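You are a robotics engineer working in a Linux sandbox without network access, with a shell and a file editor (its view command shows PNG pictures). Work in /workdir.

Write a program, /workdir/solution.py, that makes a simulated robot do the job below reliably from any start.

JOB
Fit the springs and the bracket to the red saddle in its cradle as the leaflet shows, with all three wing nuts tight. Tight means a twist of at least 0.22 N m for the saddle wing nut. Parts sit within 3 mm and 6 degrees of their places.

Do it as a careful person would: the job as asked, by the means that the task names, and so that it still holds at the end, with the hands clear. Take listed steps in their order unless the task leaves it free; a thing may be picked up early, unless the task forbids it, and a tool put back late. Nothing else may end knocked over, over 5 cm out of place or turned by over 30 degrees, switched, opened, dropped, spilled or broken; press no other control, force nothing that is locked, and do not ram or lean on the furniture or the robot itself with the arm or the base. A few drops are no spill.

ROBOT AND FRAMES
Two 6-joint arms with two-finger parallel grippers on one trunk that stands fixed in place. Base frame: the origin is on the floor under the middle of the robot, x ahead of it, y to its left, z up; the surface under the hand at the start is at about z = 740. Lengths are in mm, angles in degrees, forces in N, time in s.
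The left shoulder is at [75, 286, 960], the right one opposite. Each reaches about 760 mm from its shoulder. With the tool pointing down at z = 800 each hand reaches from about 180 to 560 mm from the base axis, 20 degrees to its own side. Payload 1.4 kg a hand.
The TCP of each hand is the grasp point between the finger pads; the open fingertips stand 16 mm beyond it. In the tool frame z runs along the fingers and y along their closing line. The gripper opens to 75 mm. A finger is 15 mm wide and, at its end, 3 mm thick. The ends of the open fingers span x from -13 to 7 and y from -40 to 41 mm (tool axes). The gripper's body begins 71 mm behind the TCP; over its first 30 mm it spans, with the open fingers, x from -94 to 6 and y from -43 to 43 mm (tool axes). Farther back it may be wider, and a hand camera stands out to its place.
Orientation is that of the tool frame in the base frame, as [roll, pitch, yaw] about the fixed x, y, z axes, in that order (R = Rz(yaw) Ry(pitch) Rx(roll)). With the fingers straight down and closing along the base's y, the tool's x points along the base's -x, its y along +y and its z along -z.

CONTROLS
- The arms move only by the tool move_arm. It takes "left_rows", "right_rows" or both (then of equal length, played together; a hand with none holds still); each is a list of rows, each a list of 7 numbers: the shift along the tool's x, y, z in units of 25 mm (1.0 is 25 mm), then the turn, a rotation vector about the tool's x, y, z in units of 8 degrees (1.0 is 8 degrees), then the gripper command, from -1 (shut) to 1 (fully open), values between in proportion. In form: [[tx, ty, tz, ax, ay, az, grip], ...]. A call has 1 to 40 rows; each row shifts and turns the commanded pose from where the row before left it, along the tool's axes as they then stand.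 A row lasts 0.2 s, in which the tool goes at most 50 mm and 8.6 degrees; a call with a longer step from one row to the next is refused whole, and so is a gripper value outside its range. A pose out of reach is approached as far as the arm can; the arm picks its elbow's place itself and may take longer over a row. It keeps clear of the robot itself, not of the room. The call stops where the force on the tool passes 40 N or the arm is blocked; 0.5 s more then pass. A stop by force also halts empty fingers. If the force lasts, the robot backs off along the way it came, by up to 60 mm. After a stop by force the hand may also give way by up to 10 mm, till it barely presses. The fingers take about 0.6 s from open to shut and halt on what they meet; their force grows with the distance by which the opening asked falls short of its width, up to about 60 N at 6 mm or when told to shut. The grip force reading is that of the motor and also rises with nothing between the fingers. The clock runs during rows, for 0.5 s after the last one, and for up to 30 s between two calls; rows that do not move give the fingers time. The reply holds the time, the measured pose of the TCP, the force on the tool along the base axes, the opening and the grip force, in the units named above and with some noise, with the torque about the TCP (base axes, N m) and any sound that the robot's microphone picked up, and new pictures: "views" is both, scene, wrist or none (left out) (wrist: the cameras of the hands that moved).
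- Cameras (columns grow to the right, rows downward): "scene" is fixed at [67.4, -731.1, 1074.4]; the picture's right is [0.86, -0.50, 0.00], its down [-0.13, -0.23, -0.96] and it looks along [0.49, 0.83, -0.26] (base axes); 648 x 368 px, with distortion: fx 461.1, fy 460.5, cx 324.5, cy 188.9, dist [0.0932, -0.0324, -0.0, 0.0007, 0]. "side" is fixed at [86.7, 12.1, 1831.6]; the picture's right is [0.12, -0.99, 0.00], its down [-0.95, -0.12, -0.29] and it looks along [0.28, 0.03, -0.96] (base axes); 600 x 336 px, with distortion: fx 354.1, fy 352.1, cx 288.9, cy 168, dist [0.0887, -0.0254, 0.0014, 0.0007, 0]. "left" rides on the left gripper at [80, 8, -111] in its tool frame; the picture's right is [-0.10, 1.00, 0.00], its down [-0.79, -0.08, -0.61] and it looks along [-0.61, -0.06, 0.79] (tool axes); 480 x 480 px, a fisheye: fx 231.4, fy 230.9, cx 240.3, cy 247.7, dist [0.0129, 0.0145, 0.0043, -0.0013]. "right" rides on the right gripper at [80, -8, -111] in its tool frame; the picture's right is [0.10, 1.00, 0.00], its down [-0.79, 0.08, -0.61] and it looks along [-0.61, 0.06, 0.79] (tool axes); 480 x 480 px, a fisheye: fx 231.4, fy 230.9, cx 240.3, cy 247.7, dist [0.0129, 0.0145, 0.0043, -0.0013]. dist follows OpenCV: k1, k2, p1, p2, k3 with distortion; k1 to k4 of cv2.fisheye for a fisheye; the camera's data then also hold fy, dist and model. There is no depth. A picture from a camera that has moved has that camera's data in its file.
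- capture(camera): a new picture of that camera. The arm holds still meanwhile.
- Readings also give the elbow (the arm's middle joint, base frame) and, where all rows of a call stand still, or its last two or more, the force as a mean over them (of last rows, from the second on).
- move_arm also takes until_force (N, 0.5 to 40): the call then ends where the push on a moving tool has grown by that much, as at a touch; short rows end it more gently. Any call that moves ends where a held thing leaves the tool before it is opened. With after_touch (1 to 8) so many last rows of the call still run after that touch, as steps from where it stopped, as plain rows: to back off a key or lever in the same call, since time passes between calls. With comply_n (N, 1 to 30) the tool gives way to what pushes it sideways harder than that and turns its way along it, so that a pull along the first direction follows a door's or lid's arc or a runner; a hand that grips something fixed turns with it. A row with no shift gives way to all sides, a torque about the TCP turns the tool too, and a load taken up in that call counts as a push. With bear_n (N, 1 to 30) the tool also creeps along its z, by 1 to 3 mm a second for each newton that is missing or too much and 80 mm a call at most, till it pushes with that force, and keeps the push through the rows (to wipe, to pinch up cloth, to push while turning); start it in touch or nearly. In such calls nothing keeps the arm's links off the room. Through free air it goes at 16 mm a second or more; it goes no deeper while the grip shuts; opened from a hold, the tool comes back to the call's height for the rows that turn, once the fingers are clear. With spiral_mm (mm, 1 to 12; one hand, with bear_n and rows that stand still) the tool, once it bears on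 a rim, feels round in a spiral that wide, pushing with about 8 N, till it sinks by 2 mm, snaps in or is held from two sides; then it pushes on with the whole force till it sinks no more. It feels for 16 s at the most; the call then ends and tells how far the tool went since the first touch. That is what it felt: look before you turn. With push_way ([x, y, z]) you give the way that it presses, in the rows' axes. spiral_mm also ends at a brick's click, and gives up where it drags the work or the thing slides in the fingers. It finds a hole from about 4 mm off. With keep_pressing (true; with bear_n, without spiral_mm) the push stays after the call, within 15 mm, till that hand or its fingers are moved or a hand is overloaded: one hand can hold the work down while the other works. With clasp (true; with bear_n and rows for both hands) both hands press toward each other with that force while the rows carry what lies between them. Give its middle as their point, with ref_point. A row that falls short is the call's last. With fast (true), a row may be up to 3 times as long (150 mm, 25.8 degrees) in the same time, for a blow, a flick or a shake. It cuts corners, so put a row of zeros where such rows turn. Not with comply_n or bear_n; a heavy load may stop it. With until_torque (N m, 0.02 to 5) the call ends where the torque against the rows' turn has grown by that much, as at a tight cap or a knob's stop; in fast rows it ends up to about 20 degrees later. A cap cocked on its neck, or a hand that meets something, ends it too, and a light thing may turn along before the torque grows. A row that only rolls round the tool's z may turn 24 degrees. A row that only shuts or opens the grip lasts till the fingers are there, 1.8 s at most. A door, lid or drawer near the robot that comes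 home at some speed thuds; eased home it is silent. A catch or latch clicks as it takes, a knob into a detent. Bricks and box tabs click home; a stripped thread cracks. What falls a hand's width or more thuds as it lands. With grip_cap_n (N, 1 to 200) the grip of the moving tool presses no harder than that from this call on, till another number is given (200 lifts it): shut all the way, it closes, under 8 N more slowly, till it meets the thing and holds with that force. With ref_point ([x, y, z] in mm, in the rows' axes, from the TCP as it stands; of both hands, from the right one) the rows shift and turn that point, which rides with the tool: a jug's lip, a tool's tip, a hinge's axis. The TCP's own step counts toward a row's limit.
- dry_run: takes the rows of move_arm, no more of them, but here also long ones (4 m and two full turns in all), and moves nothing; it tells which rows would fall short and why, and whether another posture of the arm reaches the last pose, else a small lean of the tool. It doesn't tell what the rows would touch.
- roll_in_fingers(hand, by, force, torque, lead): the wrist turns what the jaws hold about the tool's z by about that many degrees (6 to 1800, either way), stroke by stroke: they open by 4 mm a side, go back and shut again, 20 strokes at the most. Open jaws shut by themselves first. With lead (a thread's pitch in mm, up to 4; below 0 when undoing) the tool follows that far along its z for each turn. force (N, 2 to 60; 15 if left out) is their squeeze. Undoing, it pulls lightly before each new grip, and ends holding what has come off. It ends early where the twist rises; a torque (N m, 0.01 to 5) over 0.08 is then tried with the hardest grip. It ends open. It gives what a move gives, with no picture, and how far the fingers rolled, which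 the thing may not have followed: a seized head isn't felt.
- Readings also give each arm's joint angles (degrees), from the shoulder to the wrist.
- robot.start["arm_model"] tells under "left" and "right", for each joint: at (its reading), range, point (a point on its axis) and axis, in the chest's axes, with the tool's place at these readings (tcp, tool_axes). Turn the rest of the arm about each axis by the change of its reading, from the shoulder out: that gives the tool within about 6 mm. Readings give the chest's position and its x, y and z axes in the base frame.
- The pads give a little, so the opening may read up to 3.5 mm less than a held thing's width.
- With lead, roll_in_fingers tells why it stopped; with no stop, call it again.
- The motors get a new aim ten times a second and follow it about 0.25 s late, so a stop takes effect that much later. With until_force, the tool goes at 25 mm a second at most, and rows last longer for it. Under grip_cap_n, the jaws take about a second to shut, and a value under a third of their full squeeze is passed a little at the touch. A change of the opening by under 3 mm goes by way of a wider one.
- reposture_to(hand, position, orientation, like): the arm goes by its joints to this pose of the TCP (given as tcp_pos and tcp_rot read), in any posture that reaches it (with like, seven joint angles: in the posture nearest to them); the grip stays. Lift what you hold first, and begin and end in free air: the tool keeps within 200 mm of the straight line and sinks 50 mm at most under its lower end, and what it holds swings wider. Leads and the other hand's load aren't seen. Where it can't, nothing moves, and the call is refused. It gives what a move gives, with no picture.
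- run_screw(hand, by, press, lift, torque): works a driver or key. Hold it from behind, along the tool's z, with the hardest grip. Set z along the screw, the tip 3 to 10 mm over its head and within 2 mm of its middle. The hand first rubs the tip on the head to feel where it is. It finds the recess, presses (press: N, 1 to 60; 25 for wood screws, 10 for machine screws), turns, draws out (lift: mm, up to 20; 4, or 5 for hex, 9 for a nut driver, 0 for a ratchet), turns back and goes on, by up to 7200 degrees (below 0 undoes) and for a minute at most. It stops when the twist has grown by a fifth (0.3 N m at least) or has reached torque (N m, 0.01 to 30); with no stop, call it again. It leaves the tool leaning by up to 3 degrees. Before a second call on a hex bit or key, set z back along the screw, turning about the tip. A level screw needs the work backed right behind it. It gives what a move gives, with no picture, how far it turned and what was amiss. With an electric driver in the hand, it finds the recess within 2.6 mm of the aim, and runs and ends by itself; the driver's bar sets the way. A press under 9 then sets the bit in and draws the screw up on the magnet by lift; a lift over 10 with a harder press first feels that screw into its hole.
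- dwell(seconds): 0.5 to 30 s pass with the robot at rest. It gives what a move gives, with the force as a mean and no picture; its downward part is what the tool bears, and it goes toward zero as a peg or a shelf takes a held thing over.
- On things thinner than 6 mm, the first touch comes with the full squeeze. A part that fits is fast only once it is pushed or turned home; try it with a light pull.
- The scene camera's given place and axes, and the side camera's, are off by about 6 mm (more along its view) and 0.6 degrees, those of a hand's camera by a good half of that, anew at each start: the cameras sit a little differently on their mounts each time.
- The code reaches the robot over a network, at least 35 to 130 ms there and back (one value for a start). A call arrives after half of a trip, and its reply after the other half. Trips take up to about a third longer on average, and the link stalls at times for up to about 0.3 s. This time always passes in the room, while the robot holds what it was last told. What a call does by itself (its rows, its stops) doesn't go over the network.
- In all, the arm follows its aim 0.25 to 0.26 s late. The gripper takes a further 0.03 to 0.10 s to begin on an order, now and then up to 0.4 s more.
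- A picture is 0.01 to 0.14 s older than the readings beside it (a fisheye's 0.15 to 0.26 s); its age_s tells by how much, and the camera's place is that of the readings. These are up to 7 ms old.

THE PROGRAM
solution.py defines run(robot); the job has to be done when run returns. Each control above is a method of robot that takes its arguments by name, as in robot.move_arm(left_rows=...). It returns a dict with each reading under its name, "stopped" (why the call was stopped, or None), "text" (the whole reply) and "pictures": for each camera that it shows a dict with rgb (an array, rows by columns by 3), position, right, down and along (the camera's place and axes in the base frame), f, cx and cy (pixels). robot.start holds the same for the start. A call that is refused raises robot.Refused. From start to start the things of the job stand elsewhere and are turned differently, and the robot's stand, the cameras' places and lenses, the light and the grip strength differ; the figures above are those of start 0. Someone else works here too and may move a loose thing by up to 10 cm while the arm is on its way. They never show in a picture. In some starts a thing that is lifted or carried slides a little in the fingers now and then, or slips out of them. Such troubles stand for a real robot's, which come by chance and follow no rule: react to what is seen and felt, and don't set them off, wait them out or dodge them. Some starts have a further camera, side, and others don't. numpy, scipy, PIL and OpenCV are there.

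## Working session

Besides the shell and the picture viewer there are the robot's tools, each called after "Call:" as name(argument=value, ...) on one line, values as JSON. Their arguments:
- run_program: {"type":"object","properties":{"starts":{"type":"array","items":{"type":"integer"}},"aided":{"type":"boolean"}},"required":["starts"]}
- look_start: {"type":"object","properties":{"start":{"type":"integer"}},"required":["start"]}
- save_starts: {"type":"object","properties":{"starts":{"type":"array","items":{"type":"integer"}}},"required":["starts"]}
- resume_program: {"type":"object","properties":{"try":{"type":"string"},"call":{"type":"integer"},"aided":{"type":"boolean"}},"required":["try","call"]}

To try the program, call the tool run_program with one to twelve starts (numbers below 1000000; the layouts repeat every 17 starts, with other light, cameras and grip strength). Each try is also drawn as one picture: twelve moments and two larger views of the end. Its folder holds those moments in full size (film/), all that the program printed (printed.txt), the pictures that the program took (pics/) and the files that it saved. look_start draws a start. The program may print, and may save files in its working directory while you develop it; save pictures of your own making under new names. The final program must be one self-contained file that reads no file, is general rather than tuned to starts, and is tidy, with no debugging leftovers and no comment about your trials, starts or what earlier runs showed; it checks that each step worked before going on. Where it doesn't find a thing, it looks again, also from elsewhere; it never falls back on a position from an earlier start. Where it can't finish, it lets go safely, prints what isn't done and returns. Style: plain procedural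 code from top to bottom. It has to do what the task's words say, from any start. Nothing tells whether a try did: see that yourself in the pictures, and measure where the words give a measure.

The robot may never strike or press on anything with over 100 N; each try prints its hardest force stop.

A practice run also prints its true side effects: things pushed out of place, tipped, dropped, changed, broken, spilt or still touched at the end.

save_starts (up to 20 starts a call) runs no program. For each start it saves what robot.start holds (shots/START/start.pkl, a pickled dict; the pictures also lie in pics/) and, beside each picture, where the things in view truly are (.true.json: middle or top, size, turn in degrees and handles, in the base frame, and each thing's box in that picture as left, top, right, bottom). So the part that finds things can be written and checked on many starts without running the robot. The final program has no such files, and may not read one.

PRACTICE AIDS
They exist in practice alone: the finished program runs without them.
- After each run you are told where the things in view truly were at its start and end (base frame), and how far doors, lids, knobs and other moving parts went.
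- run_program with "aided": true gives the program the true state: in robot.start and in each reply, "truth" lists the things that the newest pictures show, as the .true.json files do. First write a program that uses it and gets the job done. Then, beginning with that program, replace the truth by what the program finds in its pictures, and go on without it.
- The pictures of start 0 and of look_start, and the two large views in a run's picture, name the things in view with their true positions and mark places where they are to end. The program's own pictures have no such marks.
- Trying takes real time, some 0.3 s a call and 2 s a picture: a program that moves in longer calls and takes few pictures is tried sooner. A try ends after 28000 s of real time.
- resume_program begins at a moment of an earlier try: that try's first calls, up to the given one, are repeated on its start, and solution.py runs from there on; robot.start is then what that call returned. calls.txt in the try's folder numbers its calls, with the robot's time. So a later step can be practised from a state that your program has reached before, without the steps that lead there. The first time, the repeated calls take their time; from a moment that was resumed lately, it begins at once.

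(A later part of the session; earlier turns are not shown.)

```bash
cd /workdir; ls; ls src dev; wc -l src/*; cat dev/mk.sh
```

```text
__pycache__
dev
pics
runs
shots
solution.py
src
start0
tmp
dev:
aid.py
base0.py
brief.py
cam.py
e1.py
e2.py
e3.py
e4.py
e5.py
fake.py
fing.py
fitm.py
kin.py
lib.py
mk.sh
mont.py
moved.py
mv.py
patches.py
pecks.py
pics.py
rec.py
seg.py
sfm.py
show.py
stored.py
stored_data.py
studset.py
sub.py
t_cal.py
t_fake.py
t_find.py
t_ortho.py
t_plan.py
toy.py
trials.py
truths.py

src:
10_geometry.py
20_camera.py
30_bench.py
40_parts.py
45_finding.py
50_motion.py
60_plan.py
70_survey.py
80_handle.py
85_fit.py
90_job.py
   128 src/10_geometry.py
   289 src/20_camera.py
    92 src/30_bench.py
   148 src/40_parts.py
   249 src/45_finding.py
   248 src/50_motion.py
   272 src/60_plan.py
   173 src/70_survey.py
   159 src/80_handle.py
   298 src/85_fit.py
    70 src/90_job.py
  2126 total
#!/bin/bash
cd /workdir; cat src/*.py dev/rec.py "$@" > solution.py; python -m py_compile solution.py
```

```bash
cd /workdir; cat src/10_geometry.py src/20_camera.py src/30_bench.py
```

```text
from contextlib import suppress
from functools import cache, partial
from itertools import product

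import cv2
import numpy as np
from scipy.spatial.transform import Rotation

HANDS = ("left", "right")
UP = np.array([0.0, 0.0, 1.0])


# ---------------------------------------------------------------- geometry
# A pose is a pair (position, rotation matrix). Lengths are in mm, angles in degrees.

def unit(v):
    return v / (np.linalg.norm(v, axis=-1, keepdims=True) + 1e-12)


def rot(vector):
    return cv2.Rodrigues(np.radians(np.array(vector, float)))[0]


def rotvec(matrix):
    return Rotation.from_matrix(matrix).as_rotvec(degrees=True)


def angle(a, b):
    return np.degrees(np.arccos(np.clip(unit(a) @ unit(b), -1, 1)))


def swing(a, b):
    """The shortest rotation that takes direction a to direction b."""
    return rot(unit(np.cross(a, b) + [1e-9, 0, 0]) * angle(a, b))


def compose(a, b):
    return a[0] + a[1] @ b[0], a[1] @ b[1]


def invert(pose):
    return -pose[1].T @ pose[0], pose[1].T


def apply(pose, points):
    return np.asarray(points) @ pose[1].T + pose[0]


def local(pose, points):
    return (np.asarray(points) - pose[0]) @ pose[1]


def shifted(pose, by):
    return pose[0] + by, pose[1]


def turned(pose, vector, about):
    turn = rot(vector)
    return about + turn @ (pose[0] - about), turn @ pose[1]


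def yaw_of(pose):
    return np.degrees(np.arctan2(pose[1][1, 0], pose[1][0, 0]))


@cache
def pointing(yaw, tilt, roll=0):
    """Tool axes: fingers down, leaning by tilt toward the heading yaw, then rolled."""
    return rot([0, 0, yaw]) @ rot([0, 180 - tilt, 0]) @ rot([0, 0, roll])


# ---------------------------------------------------------------- kinematics
# Joints: base turn, shoulder, elbow, wrist pitch, wrist side, roll.

BASE = {"left": np.array([60.0, 300.0, 960.0]), "right": np.array([60.0, -300.0, 960.0])}
SHOULDER, UPPER_ARM, FOREARM, ELBOW_BEND, WRIST = 20.0, 264.0, 252.24, 13.761, 74.0
TOOL = np.array([44.0, 0.0, 166.3])
JOINT_LOW = np.array([-140.0, -85.0, 19.0, -87.0, -86.0, -117.0])
JOINT_HIGH = np.array([140.0, 116.0, 172.0, 87.0, 86.0, 117.0])
LINK_WEIGHT = np.array([12.8, 8.8, 4.5, 3.4, 6.9])


def chain(hand, q):
    """The tool's pose, and a point on and the direction of each joint's axis."""
    plane = rot([0, 0, q[0]])
    pitch = np.radians([q[1], q[1] + q[2] - ELBOW_BEND, q[1] + q[2] + q[3]])
    links = np.outer(np.sin(pitch), plane[:, 0]) + np.outer(np.cos(pitch), UP)
    points = np.cumsum([BASE[hand], SHOULDER * plane[:, 0], UPPER_ARM * links[0],
                        FOREARM * links[1], WRIST * links[2], np.zeros(3)], axis=0)
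    wrist = plane @ rot([0, q[1] + q[2] + q[3], 0])
    tool = wrist @ rot([q[4], 0, 0]) @ rot([0, 0, q[5]])
    axes = np.array([UP, plane[:, 1], plane[:, 1], plane[:, 1], wrist[:, 0], tool[:, 2]])
    return (points[5] + tool @ TOOL, tool), points, axes


def forward(hand, q):
    return chain(hand, q)[0]


def inverse(hand, pose):
    """Joint angles for one pose or a stack of them; out of reach, the elbow leaves its range."""
    position, tool = pose
    w = position - tool @ TOOL - BASE[hand]
    turn = np.arctan2(w[..., 1], w[..., 0])
    cos, sin = np.cos(turn)[..., None], np.sin(turn)[..., None]
    out = cos * tool[..., 0, :] + sin * tool[..., 1, :]
    side = cos * tool[..., 1, :] - sin * tool[..., 0, :]
    pitch = np.arctan2(out[..., 2], tool[..., 2, 2]) % (2 * np.pi)
    u = np.hypot(w[..., 0], w[..., 1]) - SHOULDER - WRIST * np.sin(pitch)
    v = w[..., 2] - WRIST * np.cos(pitch)
    stretch = (u * u + v * v - UPPER_ARM ** 2 - FOREARM ** 2) / (2 * UPPER_ARM * FOREARM)
    bend = np.arccos(np.clip(stretch, -1, 1))
    shoulder = np.arctan2(u, v) - np.arctan2(FOREARM * np.sin(bend), UPPER_ARM + FOREARM * np.cos(bend))
    elbow = bend + np.radians(ELBOW_BEND)
    return np.degrees(np.stack([turn, shoulder, elbow - np.maximum(stretch - 1, 0), pitch - shoulder - elbow,
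                                -np.arcsin(np.clip(side[..., 2], -1, 1)),
                                np.arctan2(side[..., 0], side[..., 1])], axis=-1))


def gravity_torque(hand, q):
    """The torque (N m) that the arm's weight puts on each joint."""
    (_, tool), points, axes = chain(hand, q)
    centres = np.vstack([(points[1:5] + points[2:6]) / 2, points[5] + tool @ [5, 0, 70]])
    borne = np.triu(np.ones((6, 5)), -1) * LINK_WEIGHT
    lever = borne @ centres - borne.sum(1)[:, None] * points
    return (lever[:, 0] * axes[:, 1] - lever[:, 1] * axes[:, 0]) / 1000


# ---------------------------------------------------------------- true hand and camera poses
# The readings come from the motors. Each arm's errors are one vector: six joint offsets, six
# flexes (degrees per N m), six backlashes, the camera's shift and turn on its mount, and the
# shift of the whole arm.

MOUNT = {"left": (np.array([80.3, 8.0, -111.0]), rot([-28.44, -31.36, 91.78])),
         "right": (np.array([80.3, -8.0, -111.0]), rot([-30.56, -27.70, 81.11]))}
USUAL_ERROR = np.r_[np.zeros(6), 0, 0.055, 0.045, 0.4, 1.3, 0, 0.14, 0.02, 0, 0, 0.08, 0.06, np.zeros(9)]
ERROR_SPREAD = np.r_[0.5, 0.5, 0.5, 4, 4, 4, 1e-3, 0.015, 0.015, 0.06, 0.25, 1e-3,
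                     0.03, 0.01, 1e-3, 1e-3, 0.02, 0.02, 4, 2, 4, 0.3, 0.3, 0.3, 50, 50, 50]
MIDDLE_POSTURE = np.array([0.0, 25, 85, 70, 0, 0])
TIP = 16.0
FULL_OPENING = 75.0
# Cuts through a finger, as (z, x of its front, x of its back, thickness).
FINGER_SECTIONS = [(TIP, 5.6, -6.5, 3.0), (-4, 6.0, -23, 6.4), (-42, 7.0, -55, 19.0), (-60, 8.0, -70, 21.5)]

arms = {hand: {"error": USUAL_ERROR.copy(), "slack": 0, "trim": 0, "moves": 0, "opening": FULL_OPENING, "held": None} for hand in HANDS}


def true_tool(hand, q, slack, error):
    """slack tells, from -1 to 1, where in its backlash each motor stands."""
    bent = q + error[:6] + error[6:12] * gravity_torque(hand, q) - error[12:18] * slack
    return shifted(forward(hand, bent), error[24:])


def true_mount(hand, error):
    return MOUNT[hand][0] + error[18:21], rot(error[21:24]) @ MOUNT[hand][1]


def project(picture, points, camera=None):
    x = local(camera or picture["camera"], points)
    r = np.hypot(x[..., 0], x[..., 1]) + 1e-9
    theta = np.arctan2(r, x[..., 2])
    scale = theta * np.polyval(picture["lens"], theta * theta) / r
    return picture["middle"] + picture["focus"] * scale[..., None] * x[..., :2]


def lens_rays(picture, pixels):
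    """Directions, in the camera's own axes, in which these pixels look."""
    xy = (pixels - picture["middle"]) / picture["focus"]
    bent = np.linalg.norm(xy, axis=-1, keepdims=True) + 1e-9
    theta = bent
    for _ in range(6):
        theta = bent / np.polyval(picture["lens"], theta * theta)
    return np.concatenate([np.sin(theta) * xy / bent, np.cos(theta)], axis=-1)


def on_level(picture, pixels, z):
    eye, axes = picture["camera"]
    rays = lens_rays(picture, np.asarray(pixels, float)) @ axes.T
    return eye + rays * (z - eye[2]) / np.minimum(rays[..., 2:], -1e-3)


def sample(image, pixels, method=cv2.INTER_LINEAR):
    pixels = np.asarray(pixels, np.float32)
    if pixels.ndim == 2:
        return np.concatenate([cv2.remap(image, pixels[None, first:first + 30000], None, method)[0]
                               for first in range(0, len(pixels), 30000)])
    return cv2.remap(image, pixels, None, method)


def colours(picture, pixels, method=cv2.INTER_LINEAR):
    return sample(picture["smooth"], pixels, method) / np.float32(255 * 128)


def open_view(picture):
    """Mask of the pixels that show the room and not the gripper or the lens's rim."""
    mask = np.zeros(picture["rgb"].shape[:2], np.uint8)
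    cv2.circle(mask, tuple(int(v) for v in picture["middle"]), int(1.1 * picture["focus"][0]), 1, -1)
    mount = true_mount(picture["hand"], arms[picture["hand"]]["error"])
    pieces = [[(x, y, -58) for x in (8, -90) for y in np.linspace(-60, 60, 9)]
              + [(8, -60, -100), (8, 60, -100), (-10, -45, -190), (-10, 45, -190)]]
    for side in (-1, 1):
        for pair in zip(FINGER_SECTIONS, FINGER_SECTIONS[1:]):
            pieces.append([(x, side * (picture["width"] / 2 + y), z)
                           for z, front, back, thick in pair for x in (front, back) for y in (0, thick)])
    for corners in pieces:
        hull = cv2.convexHull(np.int32(16 * project(picture, np.array(corners), mount)))
        cv2.fillConvexPoly(mask, hull, 0, shift=4)
    return cv2.erode(mask, np.ones((3, 3)), borderValue=0)


def locate_picture(picture):
    hand = picture["hand"]
    error = arms[hand]["error"]
    picture["tool"] = true_tool(hand, picture["q"], picture["slack"], error)
    picture["camera"] = compose(picture["tool"], true_mount(hand, error))
    picture["open"] = open_view(picture)


def make_picture(hand, shot, q, slack, width):
    picture = {"hand": hand, "q": q, "slack": slack, "width": width, "rgb": shot["rgb"],
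               "smooth": cv2.GaussianBlur(np.uint16(shot["rgb"]) * 128, (0, 0), 0.6),
               "middle": np.array([shot["cx"], shot["cy"]]), "focus": np.array([shot["f"], shot["fy"]]),
               "lens": np.r_[np.asarray(shot["dist"])[::-1], 1.0]}
    locate_picture(picture)
    return picture


# ---------------------------------------------------------------- fitting outlines to pictures
# An outline is a list of (points, tangents, outward directions, channel). The channel tells that
# the thing is "dark" or "red" against its surroundings; with "colour" any change counts as an edge.

def polyline(corners, spacing):
    """Evenly spread points along a line through the corners, and their tangents."""
    corners = np.array(corners, float)
    points, tangents = [], []
    for a, b in zip(corners, corners[1:]):
        n = max(1, int(round(np.linalg.norm(b - a) / spacing)))
        points.append(a + (np.arange(n)[:, None] + 0.5) / n * (b - a))
        tangents.append(np.tile(unit(b - a), (n, 1)))
    return np.vstack(points), np.vstack(tangents)


def find_edges(picture, points, tangents, outward, channel, reach):
    """For each point: how far off its edge lies (px), how strong it is, and that distance's gradient."""
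    steps = np.vstack([np.zeros(3), 0.05 * np.eye(3)])
    pixels = project(picture, points[:, None] + steps)
    slope = (pixels[:, 1:] - pixels[:, :1]) / 0.05
    along = np.einsum("ni,nij->nj", tangents, slope)
    normal = unit(along[:, ::-1] * [1, -1])
    normal *= np.where(np.einsum("ni,nij,nj->n", outward, slope, normal) < 0, -1, 1)[:, None]
    offsets = np.arange(-reach - 1, reach + 1.01, 0.5)
    line = pixels[:, :1] + offsets[:, None] * normal[:, None]
    profile = colours(picture, line, cv2.INTER_CUBIC)
    if channel != "colour":
        profile = profile @ [1.5, -2.5, 0.8] if channel == "red" else -np.log(profile[..., :2].mean(2) + 0.3)
    drop = profile[:, :-2] - profile[:, 2:]
    if channel == "colour":
        drop = np.linalg.norm(drop, axis=2) / (profile.mean((1, 2))[:, None] + 0.3)
    visible = sample(picture["open"], line, cv2.INTER_NEAREST)
    before, peak, after = drop[:, :-2], drop[:, 1:-1], drop[:, 2:]
    merit = np.where((peak >= before) & (peak > after), np.maximum(peak, 0), 0) * visible[:, :-4] * visible[:, 4:]
    best = (np.arange(len(points)), (np.sqrt(merit) * np.exp(-0.5 * (offsets[2:-2] / reach) ** 2)).argmax(1))
    fine = 0.25 * (before[best] - after[best]) / np.minimum(before[best] - 2 * peak[best] + after[best], -1e-6)
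    strength = np.where(visible[:, len(offsets) // 2] > 0, merit[best], np.nan)
    return offsets[2:-2][best[1]] + np.clip(fine, -0.25, 0.25), strength, np.einsum("nij,nj->ni", slope, normal)


def fit_pose(outline, pose, pictures, spread, reaches, prior=None, axes=np.eye(3)):
    """Move a thing till its outline lies on the pictures' edges.

    outline(eye) gives the outline in the thing's frame. spread tells how far the thing may shift
    and turn from the prior pose, along the given axes. Returns the pose and the share of the
    visible outline that lies on an edge."""
    prior = prior or pose
    hold = np.kron(np.eye(2), axes.T) / np.array(spread, float)[:, None]
    support = 0.0
    for reach in reaches:
        rows, misses = [hold], [hold @ np.r_[prior[0] - pose[0], rotvec(prior[1] @ pose[1].T)]]
        found = total = 0
        for picture in pictures:
            for points, tangents, outward, channel in outline(local(pose, picture["camera"][0])):
                if len(points) == 0:
                    continue
                arm = points @ pose[1].T
                miss, strength, slope = find_edges(picture, pose[0] + arm, tangents @ pose[1].T,
                                                   outward @ pose[1].T, channel, reach)
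                trust = np.clip(np.nan_to_num(strength) / 0.12 - 0.15, 0, 1)
                scale = 0.2 * reach
                weight = trust / np.sqrt(1 + (miss / (1.5 * scale)) ** 2) / (2 * scale)
                rows.append(weight[:, None] * np.c_[slope, np.radians(np.cross(arm, slope))])
                misses.append(weight * miss)
                found += (np.sqrt(trust) * np.exp(-miss ** 2)).sum()
                total += np.isfinite(strength).sum()
        step = np.linalg.lstsq(np.vstack(rows), np.concatenate(misses), rcond=None)[0]
        pose = pose[0] + step[:3], rot(step[3:]) @ pose[1]
        support = found / max(total, 20)
    return pose, support


# ---------------------------------------------------------------- self-calibration

def finger_outline(width):
    outline = []
    for side in (-1, 1):
        corners = np.array([(-35, 0.95, -18), (-15.8, 0.65, 4.5), (-6.3, 0.15, TIP), (5.5, 0.15, TIP),
                            (5.5, 2.83, TIP), (5.65, 6.25, -4)])
        corners[:, 1] = side * (corners[:, 1] + width / 2)
        points, tangents = polyline(corners, 2.0)
        outward = side * np.cross(tangents, [-0.6, 0, 0.8])
        outline.append((points, tangents, outward, "dark"))
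    return outline


def fingertips_seen(pictures):
    """Where the middle between the open fingertips lies in the frame of their hand's camera."""
    bare = dict(pictures[0], camera=MOUNT[pictures[0]["hand"]], open=np.ones_like(pictures[0]["open"]),
                smooth=np.sort([picture["smooth"] for picture in pictures], axis=0)[int(0.7 * len(pictures))])
    outline = finger_outline(FULL_OPENING)
    pose, _ = fit_pose(lambda eye: outline, (np.zeros(3), np.eye(3)), [bare],
                       [5, 3, 5, 0.3, 0.3, 0.3], [24, 18, 14, 10, 6, 4, 2, 1.5])
    return local(bare["camera"], apply(pose, [0, 0, TIP]))


def level_grid(low, high, z, step=1.0):
    x, y = np.meshgrid(np.arange(low[0], high[0], step), np.arange(low[1], high[1], step), indexing="ij")
    return np.stack([x, y, np.full_like(x, z)], axis=-1)


def bench_features(picture):
    """SIFT features of the picture laid flat on the bench: their rays, looks and rough places."""
    eye = picture["camera"][0]
    grid = level_grid(eye[:2] - [150, 350], eye[:2] + [400, 350], BOARD_TOP)
    pixels = project(picture, grid)
    flat = np.uint8(sample(picture["rgb"], pixels, cv2.INTER_CUBIC) @ np.float32([0, 0.4, 0.6]))
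    mask = sample(cv2.erode(picture["open"], np.ones((19, 19))), pixels, cv2.INTER_NEAREST)
    sift = cv2.SIFT_create(1500, contrastThreshold=0.015)
    spots = {spot.pt: cv2.KeyPoint(*spot.pt, spot.size, 0, 0, spot.octave)
             for spot in sift.detect(flat, mask) if spot.size < 14}
    spots, looks = sift.compute(flat, list(spots.values()))
    if len(spots) < 10:
        return None
    places = grid[0, 0] + np.array([(spot.pt[1], spot.pt[0], 0) for spot in spots])
    return unit(local(picture["camera"], places)), np.sqrt(looks / looks.sum(1, keepdims=True)), np.float32(places)


def match_features(pictures):
    """Pairs of picture numbers, and the two rays that see the same spot in them."""
    features = [(i, f) for i, f in enumerate(map(bench_features, pictures)) if f]
    pairs, rays = [], []
    for n, (i, a) in enumerate(features):
        for j, b in features[:n]:
            apart = np.maximum(np.abs(a[2][:, :1] - b[2][:, 0]), np.abs(a[2][:, 1:2] - b[2][:, 1])) > 80
            unlike = 1 - a[1] @ b[1].T + apart
            best = unlike.argmin(1)
            first, second = np.partition(unlike, 1, axis=1)[:, :2].T
            good = (unlike.min(0)[best] == first) & (first < 0.09) & (first < 0.56 * second)
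            pairs += [(i, j)] * int(good.sum())
            rays.append(np.stack([a[0][good], b[0][best[good]]], axis=1))
    return np.array(pairs), np.vstack(rays)


def calibrate(pictures, matches, scales, surface=None):
    """Find both arms' errors, so that the fingertips are where they are seen and rays to the same
    spot meet; with surface, which gives the bench's height at any place, they meet on the bench.
    Returns the pictures that agree with the others."""
    tips = {hand: fingertips_seen([p for p in pictures if p["hand"] == hand]) for hand in HANDS}
    pairs, rays = matches

    def sight_lines(errors):
        cameras = [compose(true_tool(p["hand"], p["q"], p["slack"], errors[p["hand"]]),
                           true_mount(p["hand"], errors[p["hand"]])) for p in pictures]
        return (np.array([camera[0] for camera in cameras])[pairs],
                (np.array([camera[1] for camera in cameras])[pairs] @ rays[..., None])[..., 0])

    def landings(eyes, seen, z):
        return eyes + seen * (z - eyes[..., 2:]) / seen[..., 2:]

    def misfits(x):
        errors = dict(zip(HANDS, x.reshape(2, -1)))
        eyes, seen = sight_lines(errors)
        baseline = unit(eyes[:, :1] - eyes[:, 1:])
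        normals = np.cross(baseline, seen)
        gaps = (normals[:, 0] * seen[:, 1]).sum(1) / np.sqrt((normals ** 2).sum((1, 2))) * pictures[0]["focus"][0]
        parallax = (np.diff(landings(eyes, seen, levels), axis=1) * baseline).sum((1, 2)) * seen[:, :, 2].prod(1)
        fingers = [local(true_mount(hand, errors[hand]), [0, 0, TIP]) - tips[hand] for hand in HANDS]
        drift = [true_tool(hand, MIDDLE_POSTURE, 0, errors[hand])[0] - forward(hand, MIDDLE_POSTURE)[0]
                 for hand in HANDS]
        return np.r_[gaps, parallax[flat], np.ravel(fingers) / 0.1, np.ravel(drift) / 5,
                     ((x.reshape(2, -1) - USUAL_ERROR) / ERROR_SPREAD).ravel()]

    x = np.concatenate([arms[hand]["error"] for hand in HANDS])
    levels, flat = 0.0, np.zeros(len(pairs), bool)
    if surface:
        eyes, seen = sight_lines(dict(zip(HANDS, x.reshape(2, -1))))
        levels = surface(landings(eyes, seen, BOARD_TOP).mean(1))[:, None, None]
        apart = np.linalg.norm(np.diff(landings(eyes, seen, levels), axis=1), axis=(1, 2))
        flat = (levels.ravel() < BOARD_TOP + 7) & (apart < 1 + 0.05 * np.linalg.norm(eyes[:, 0] - eyes[:, 1], axis=1))
    count = len(pairs) + flat.sum()
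    free = np.flatnonzero(np.tile(ERROR_SPREAD, 2) > 2e-3)
    for scale in scales:
        now = misfits(x)
        slopes = np.array([(misfits(x + 0.01 * np.eye(len(x))[k]) - now) / 0.01 for k in free]).T
        weight, step = np.ones(len(now)), np.zeros(len(free))
        for _ in range(5):
            gaps = (now + slopes @ step)[:count]
            weight[:count] = 1 / (1 + (gaps / scale) ** 2) / (1 + scale) ** 2
            step = np.linalg.solve((slopes.T * weight) @ slopes, -slopes.T @ (now * weight))
        x[free] += step
    for hand, error in zip(HANDS, x.reshape(2, -1)):
        arms[hand]["error"] = error
    for picture in pictures:
        locate_picture(picture)
    gaps = np.abs(gaps[:len(pairs)])
    return [p for i, p in enumerate(pictures) if np.median(np.r_[gaps[(pairs == i).any(1)], 0]) < 1.5]



# ---------------------------------------------------------------- the saddle and the bench round it
# The saddle's frame lies on the floor under its middle, with the nose toward -y.

TABLE_TOP, BOARD_TOP, CRADLE_TOP, PAN_TOP, RIM_TOP, STUD_TOP = 740.0, 749.0, 752.0, 758.0, 769.0, 822.0
TABLE_FRONT, TABLE_BACK, WALL = -191.0, 318.0, 340.0
SADDLE_CIRCLES = [(60.7, 94.3), (-116.7, 39.8)]
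STUDS = np.array([[58.0, 61.5], [-58.0, 61.5], [0.0, -123.5]])
PEGS = [(0, -162)] + [(side * x, y) for x, y in ((45, -130), (103, 59), (43, 152)) for side in (-1, 1)]
# Blocks as (x from, x to, y from, y to, top): the cradle, the parts board and its three ridges.
BLOCKS = [(-111, 111, -178, 178, CRADLE_TOP), (-147, 171, -405, -214, BOARD_TOP)] + [
    (-64, -34, y - 4, y + 4, 757.0) for y in (-373.5, -309.5, -245.5)]
# Room left to the neighbouring jobs, and the leaflets, which lean back from LEAFLET_FOOT.
NEIGHBOURS = [(-45, 5, -549, -499, 815), (-15, 130, -770, -620, 900), (-80, 100, -900, -790, 800),
              (-152, -38, 438, 750, 805), (0, 170, 458, 545, 950), (-35, 450, 600, 750, 1020)]
LEAFLETS, LEAFLET_FOOT = [(-211, 211), (-900, -481)], 128.0
# The front edge and the top of the plate that the arms stand on, in the robot's frame.
PLINTH_FRONT, PLINTH_TOP = 143.0, 895.0
MAP_LOW, MAP_HIGH = np.array([-480.0, -900.0]), np.array([450.0, 750.0])

bench = {"stacks": [PAN_TOP] * 3}


def saddle_rim(count=90):
    """Points round the saddle's rim, and their outward directions."""
    (rear, big), (nose, small) = SADDLE_CIRCLES
    lean = np.arcsin((big - small) / (rear - nose))
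    back, front = np.linspace(-lean, np.pi + lean, count // 2), np.linspace(np.pi + lean, 2 * np.pi - lean, count // 6)
    share = np.linspace(0, 1, count // 6 + 2)[1:-1]
    turn = np.r_[back, 0 * share + back[-1], front, 0 * share + front[-1]]
    blend = np.r_[0 * back, share, 0 * front + 1, 1 - share]
    outward = np.c_[np.cos(turn), np.sin(turn), 0 * turn]
    centres = np.c_[0 * blend, rear + blend * (nose - rear), 0 * blend + RIM_TOP]
    return centres + outward * (big + blend * (small - big))[:, None], outward


def saddle_outline(eye):
    points, outward = saddle_rim()
    far = (unit(points - eye) * outward).sum(1) > -0.05
    return [(points[far], np.cross(UP, outward[far]), outward[far], "red")]


def map_bench():
    """Height maps of the fixed things, 1 mm a cell, in the saddle's frame: as they are, and a little shrunk."""
    x, y, heights = np.moveaxis(np.float32(level_grid(MAP_LOW, MAP_HIGH, TABLE_TOP)), 2, 0)
    heights = np.ascontiguousarray(heights)
    heights[(x < TABLE_FRONT) | (x > TABLE_BACK)] = 0
    heights[x > WALL] = 1100
    heights[x + bench["frame"][0][0] < PLINTH_FRONT] = PLINTH_TOP
    for x0, x1, y0, y1, top in BLOCKS + NEIGHBOURS:
        heights[(x >= x0) & (x <= x1) & (y >= y0) & (y <= y1)] = top
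    for y0, y1 in LEAFLETS:
        sheet = (x >= LEAFLET_FOOT) & (y >= y0) & (y <= y1)
        heights[sheet] = np.minimum(TABLE_TOP + 4 + 1.72 * (x[sheet] - LEAFLET_FOOT), 1010)
    rim = np.int32(saddle_rim()[0][:, :2] - MAP_LOW + 0.5)[:, ::-1]
    cv2.fillConvexPoly(heights, rim, PAN_TOP)
    cv2.polylines(heights, [rim], True, RIM_TOP, 4)
    for x, y in np.int32(np.array(PEGS) - MAP_LOW):
        cv2.circle(heights, (y, x), 7, RIM_TOP + 1, -1)
    bench.update(heights=heights, ground=cv2.erode(np.maximum(heights, TABLE_TOP), np.ones((5, 5))))


def height_at(points, heights=None):
    cells = np.clip(local(bench["frame"], points)[..., :2], MAP_LOW, MAP_HIGH - 1) - MAP_LOW + 0.5
    return (bench["heights"] if heights is None else heights)[cells[..., 0].astype(int), cells[..., 1].astype(int)]


def place_shape(polygon, votes, grid, least):
    """The pose on the floor at which the votes are highest within the polygon and lowest round it."""
    step, pose = grid[1, 0, 0] - grid[0, 0, 0], None
    for yaw in range(0, 360, 4):
        shape = np.zeros((81, 81), np.float32)
        cv2.fillPoly(shape, [np.int32((polygon @ rot(yaw * UP)[:2, :2].T)[:, ::-1] / step + 40.5)], 1)
        border = cv2.dilate(shape, np.ones((11, 11))) - shape
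        score = cv2.filter2D(np.float32(votes), -1, (shape / shape.sum() - border / border.sum()) / 2)
        if score.max() > least:
            least, pose = score.max(), (grid.reshape(-1, 3)[score.argmax()] * [1, 1, 0], rot(yaw * UP))
    return pose


def find_saddle(pictures):
    """The saddle's rough pose: where its shape best covers the red in the pictures, or None."""
    grid = level_grid([0, -700], [900, 800], RIM_TOP - 8, 5.0)
    votes, seen = 0.0, 0.2
    for picture in pictures:
        pixels = project(picture, grid)
        red, green, blue = np.moveaxis(colours(picture, pixels) + 0.02, 2, 0)
        weight = sample(picture["open"], pixels, cv2.INTER_NEAREST) * unit(grid - picture["camera"][0])[..., 2] ** 2
        votes = votes + 10 * weight * np.where((red > 1.4 * green) & (red * blue > 1.35 * green ** 2), 1, -1)
        seen = seen + 10 * weight
    return place_shape(saddle_rim()[0][:, :2], votes / seen, grid, 0.4)
```

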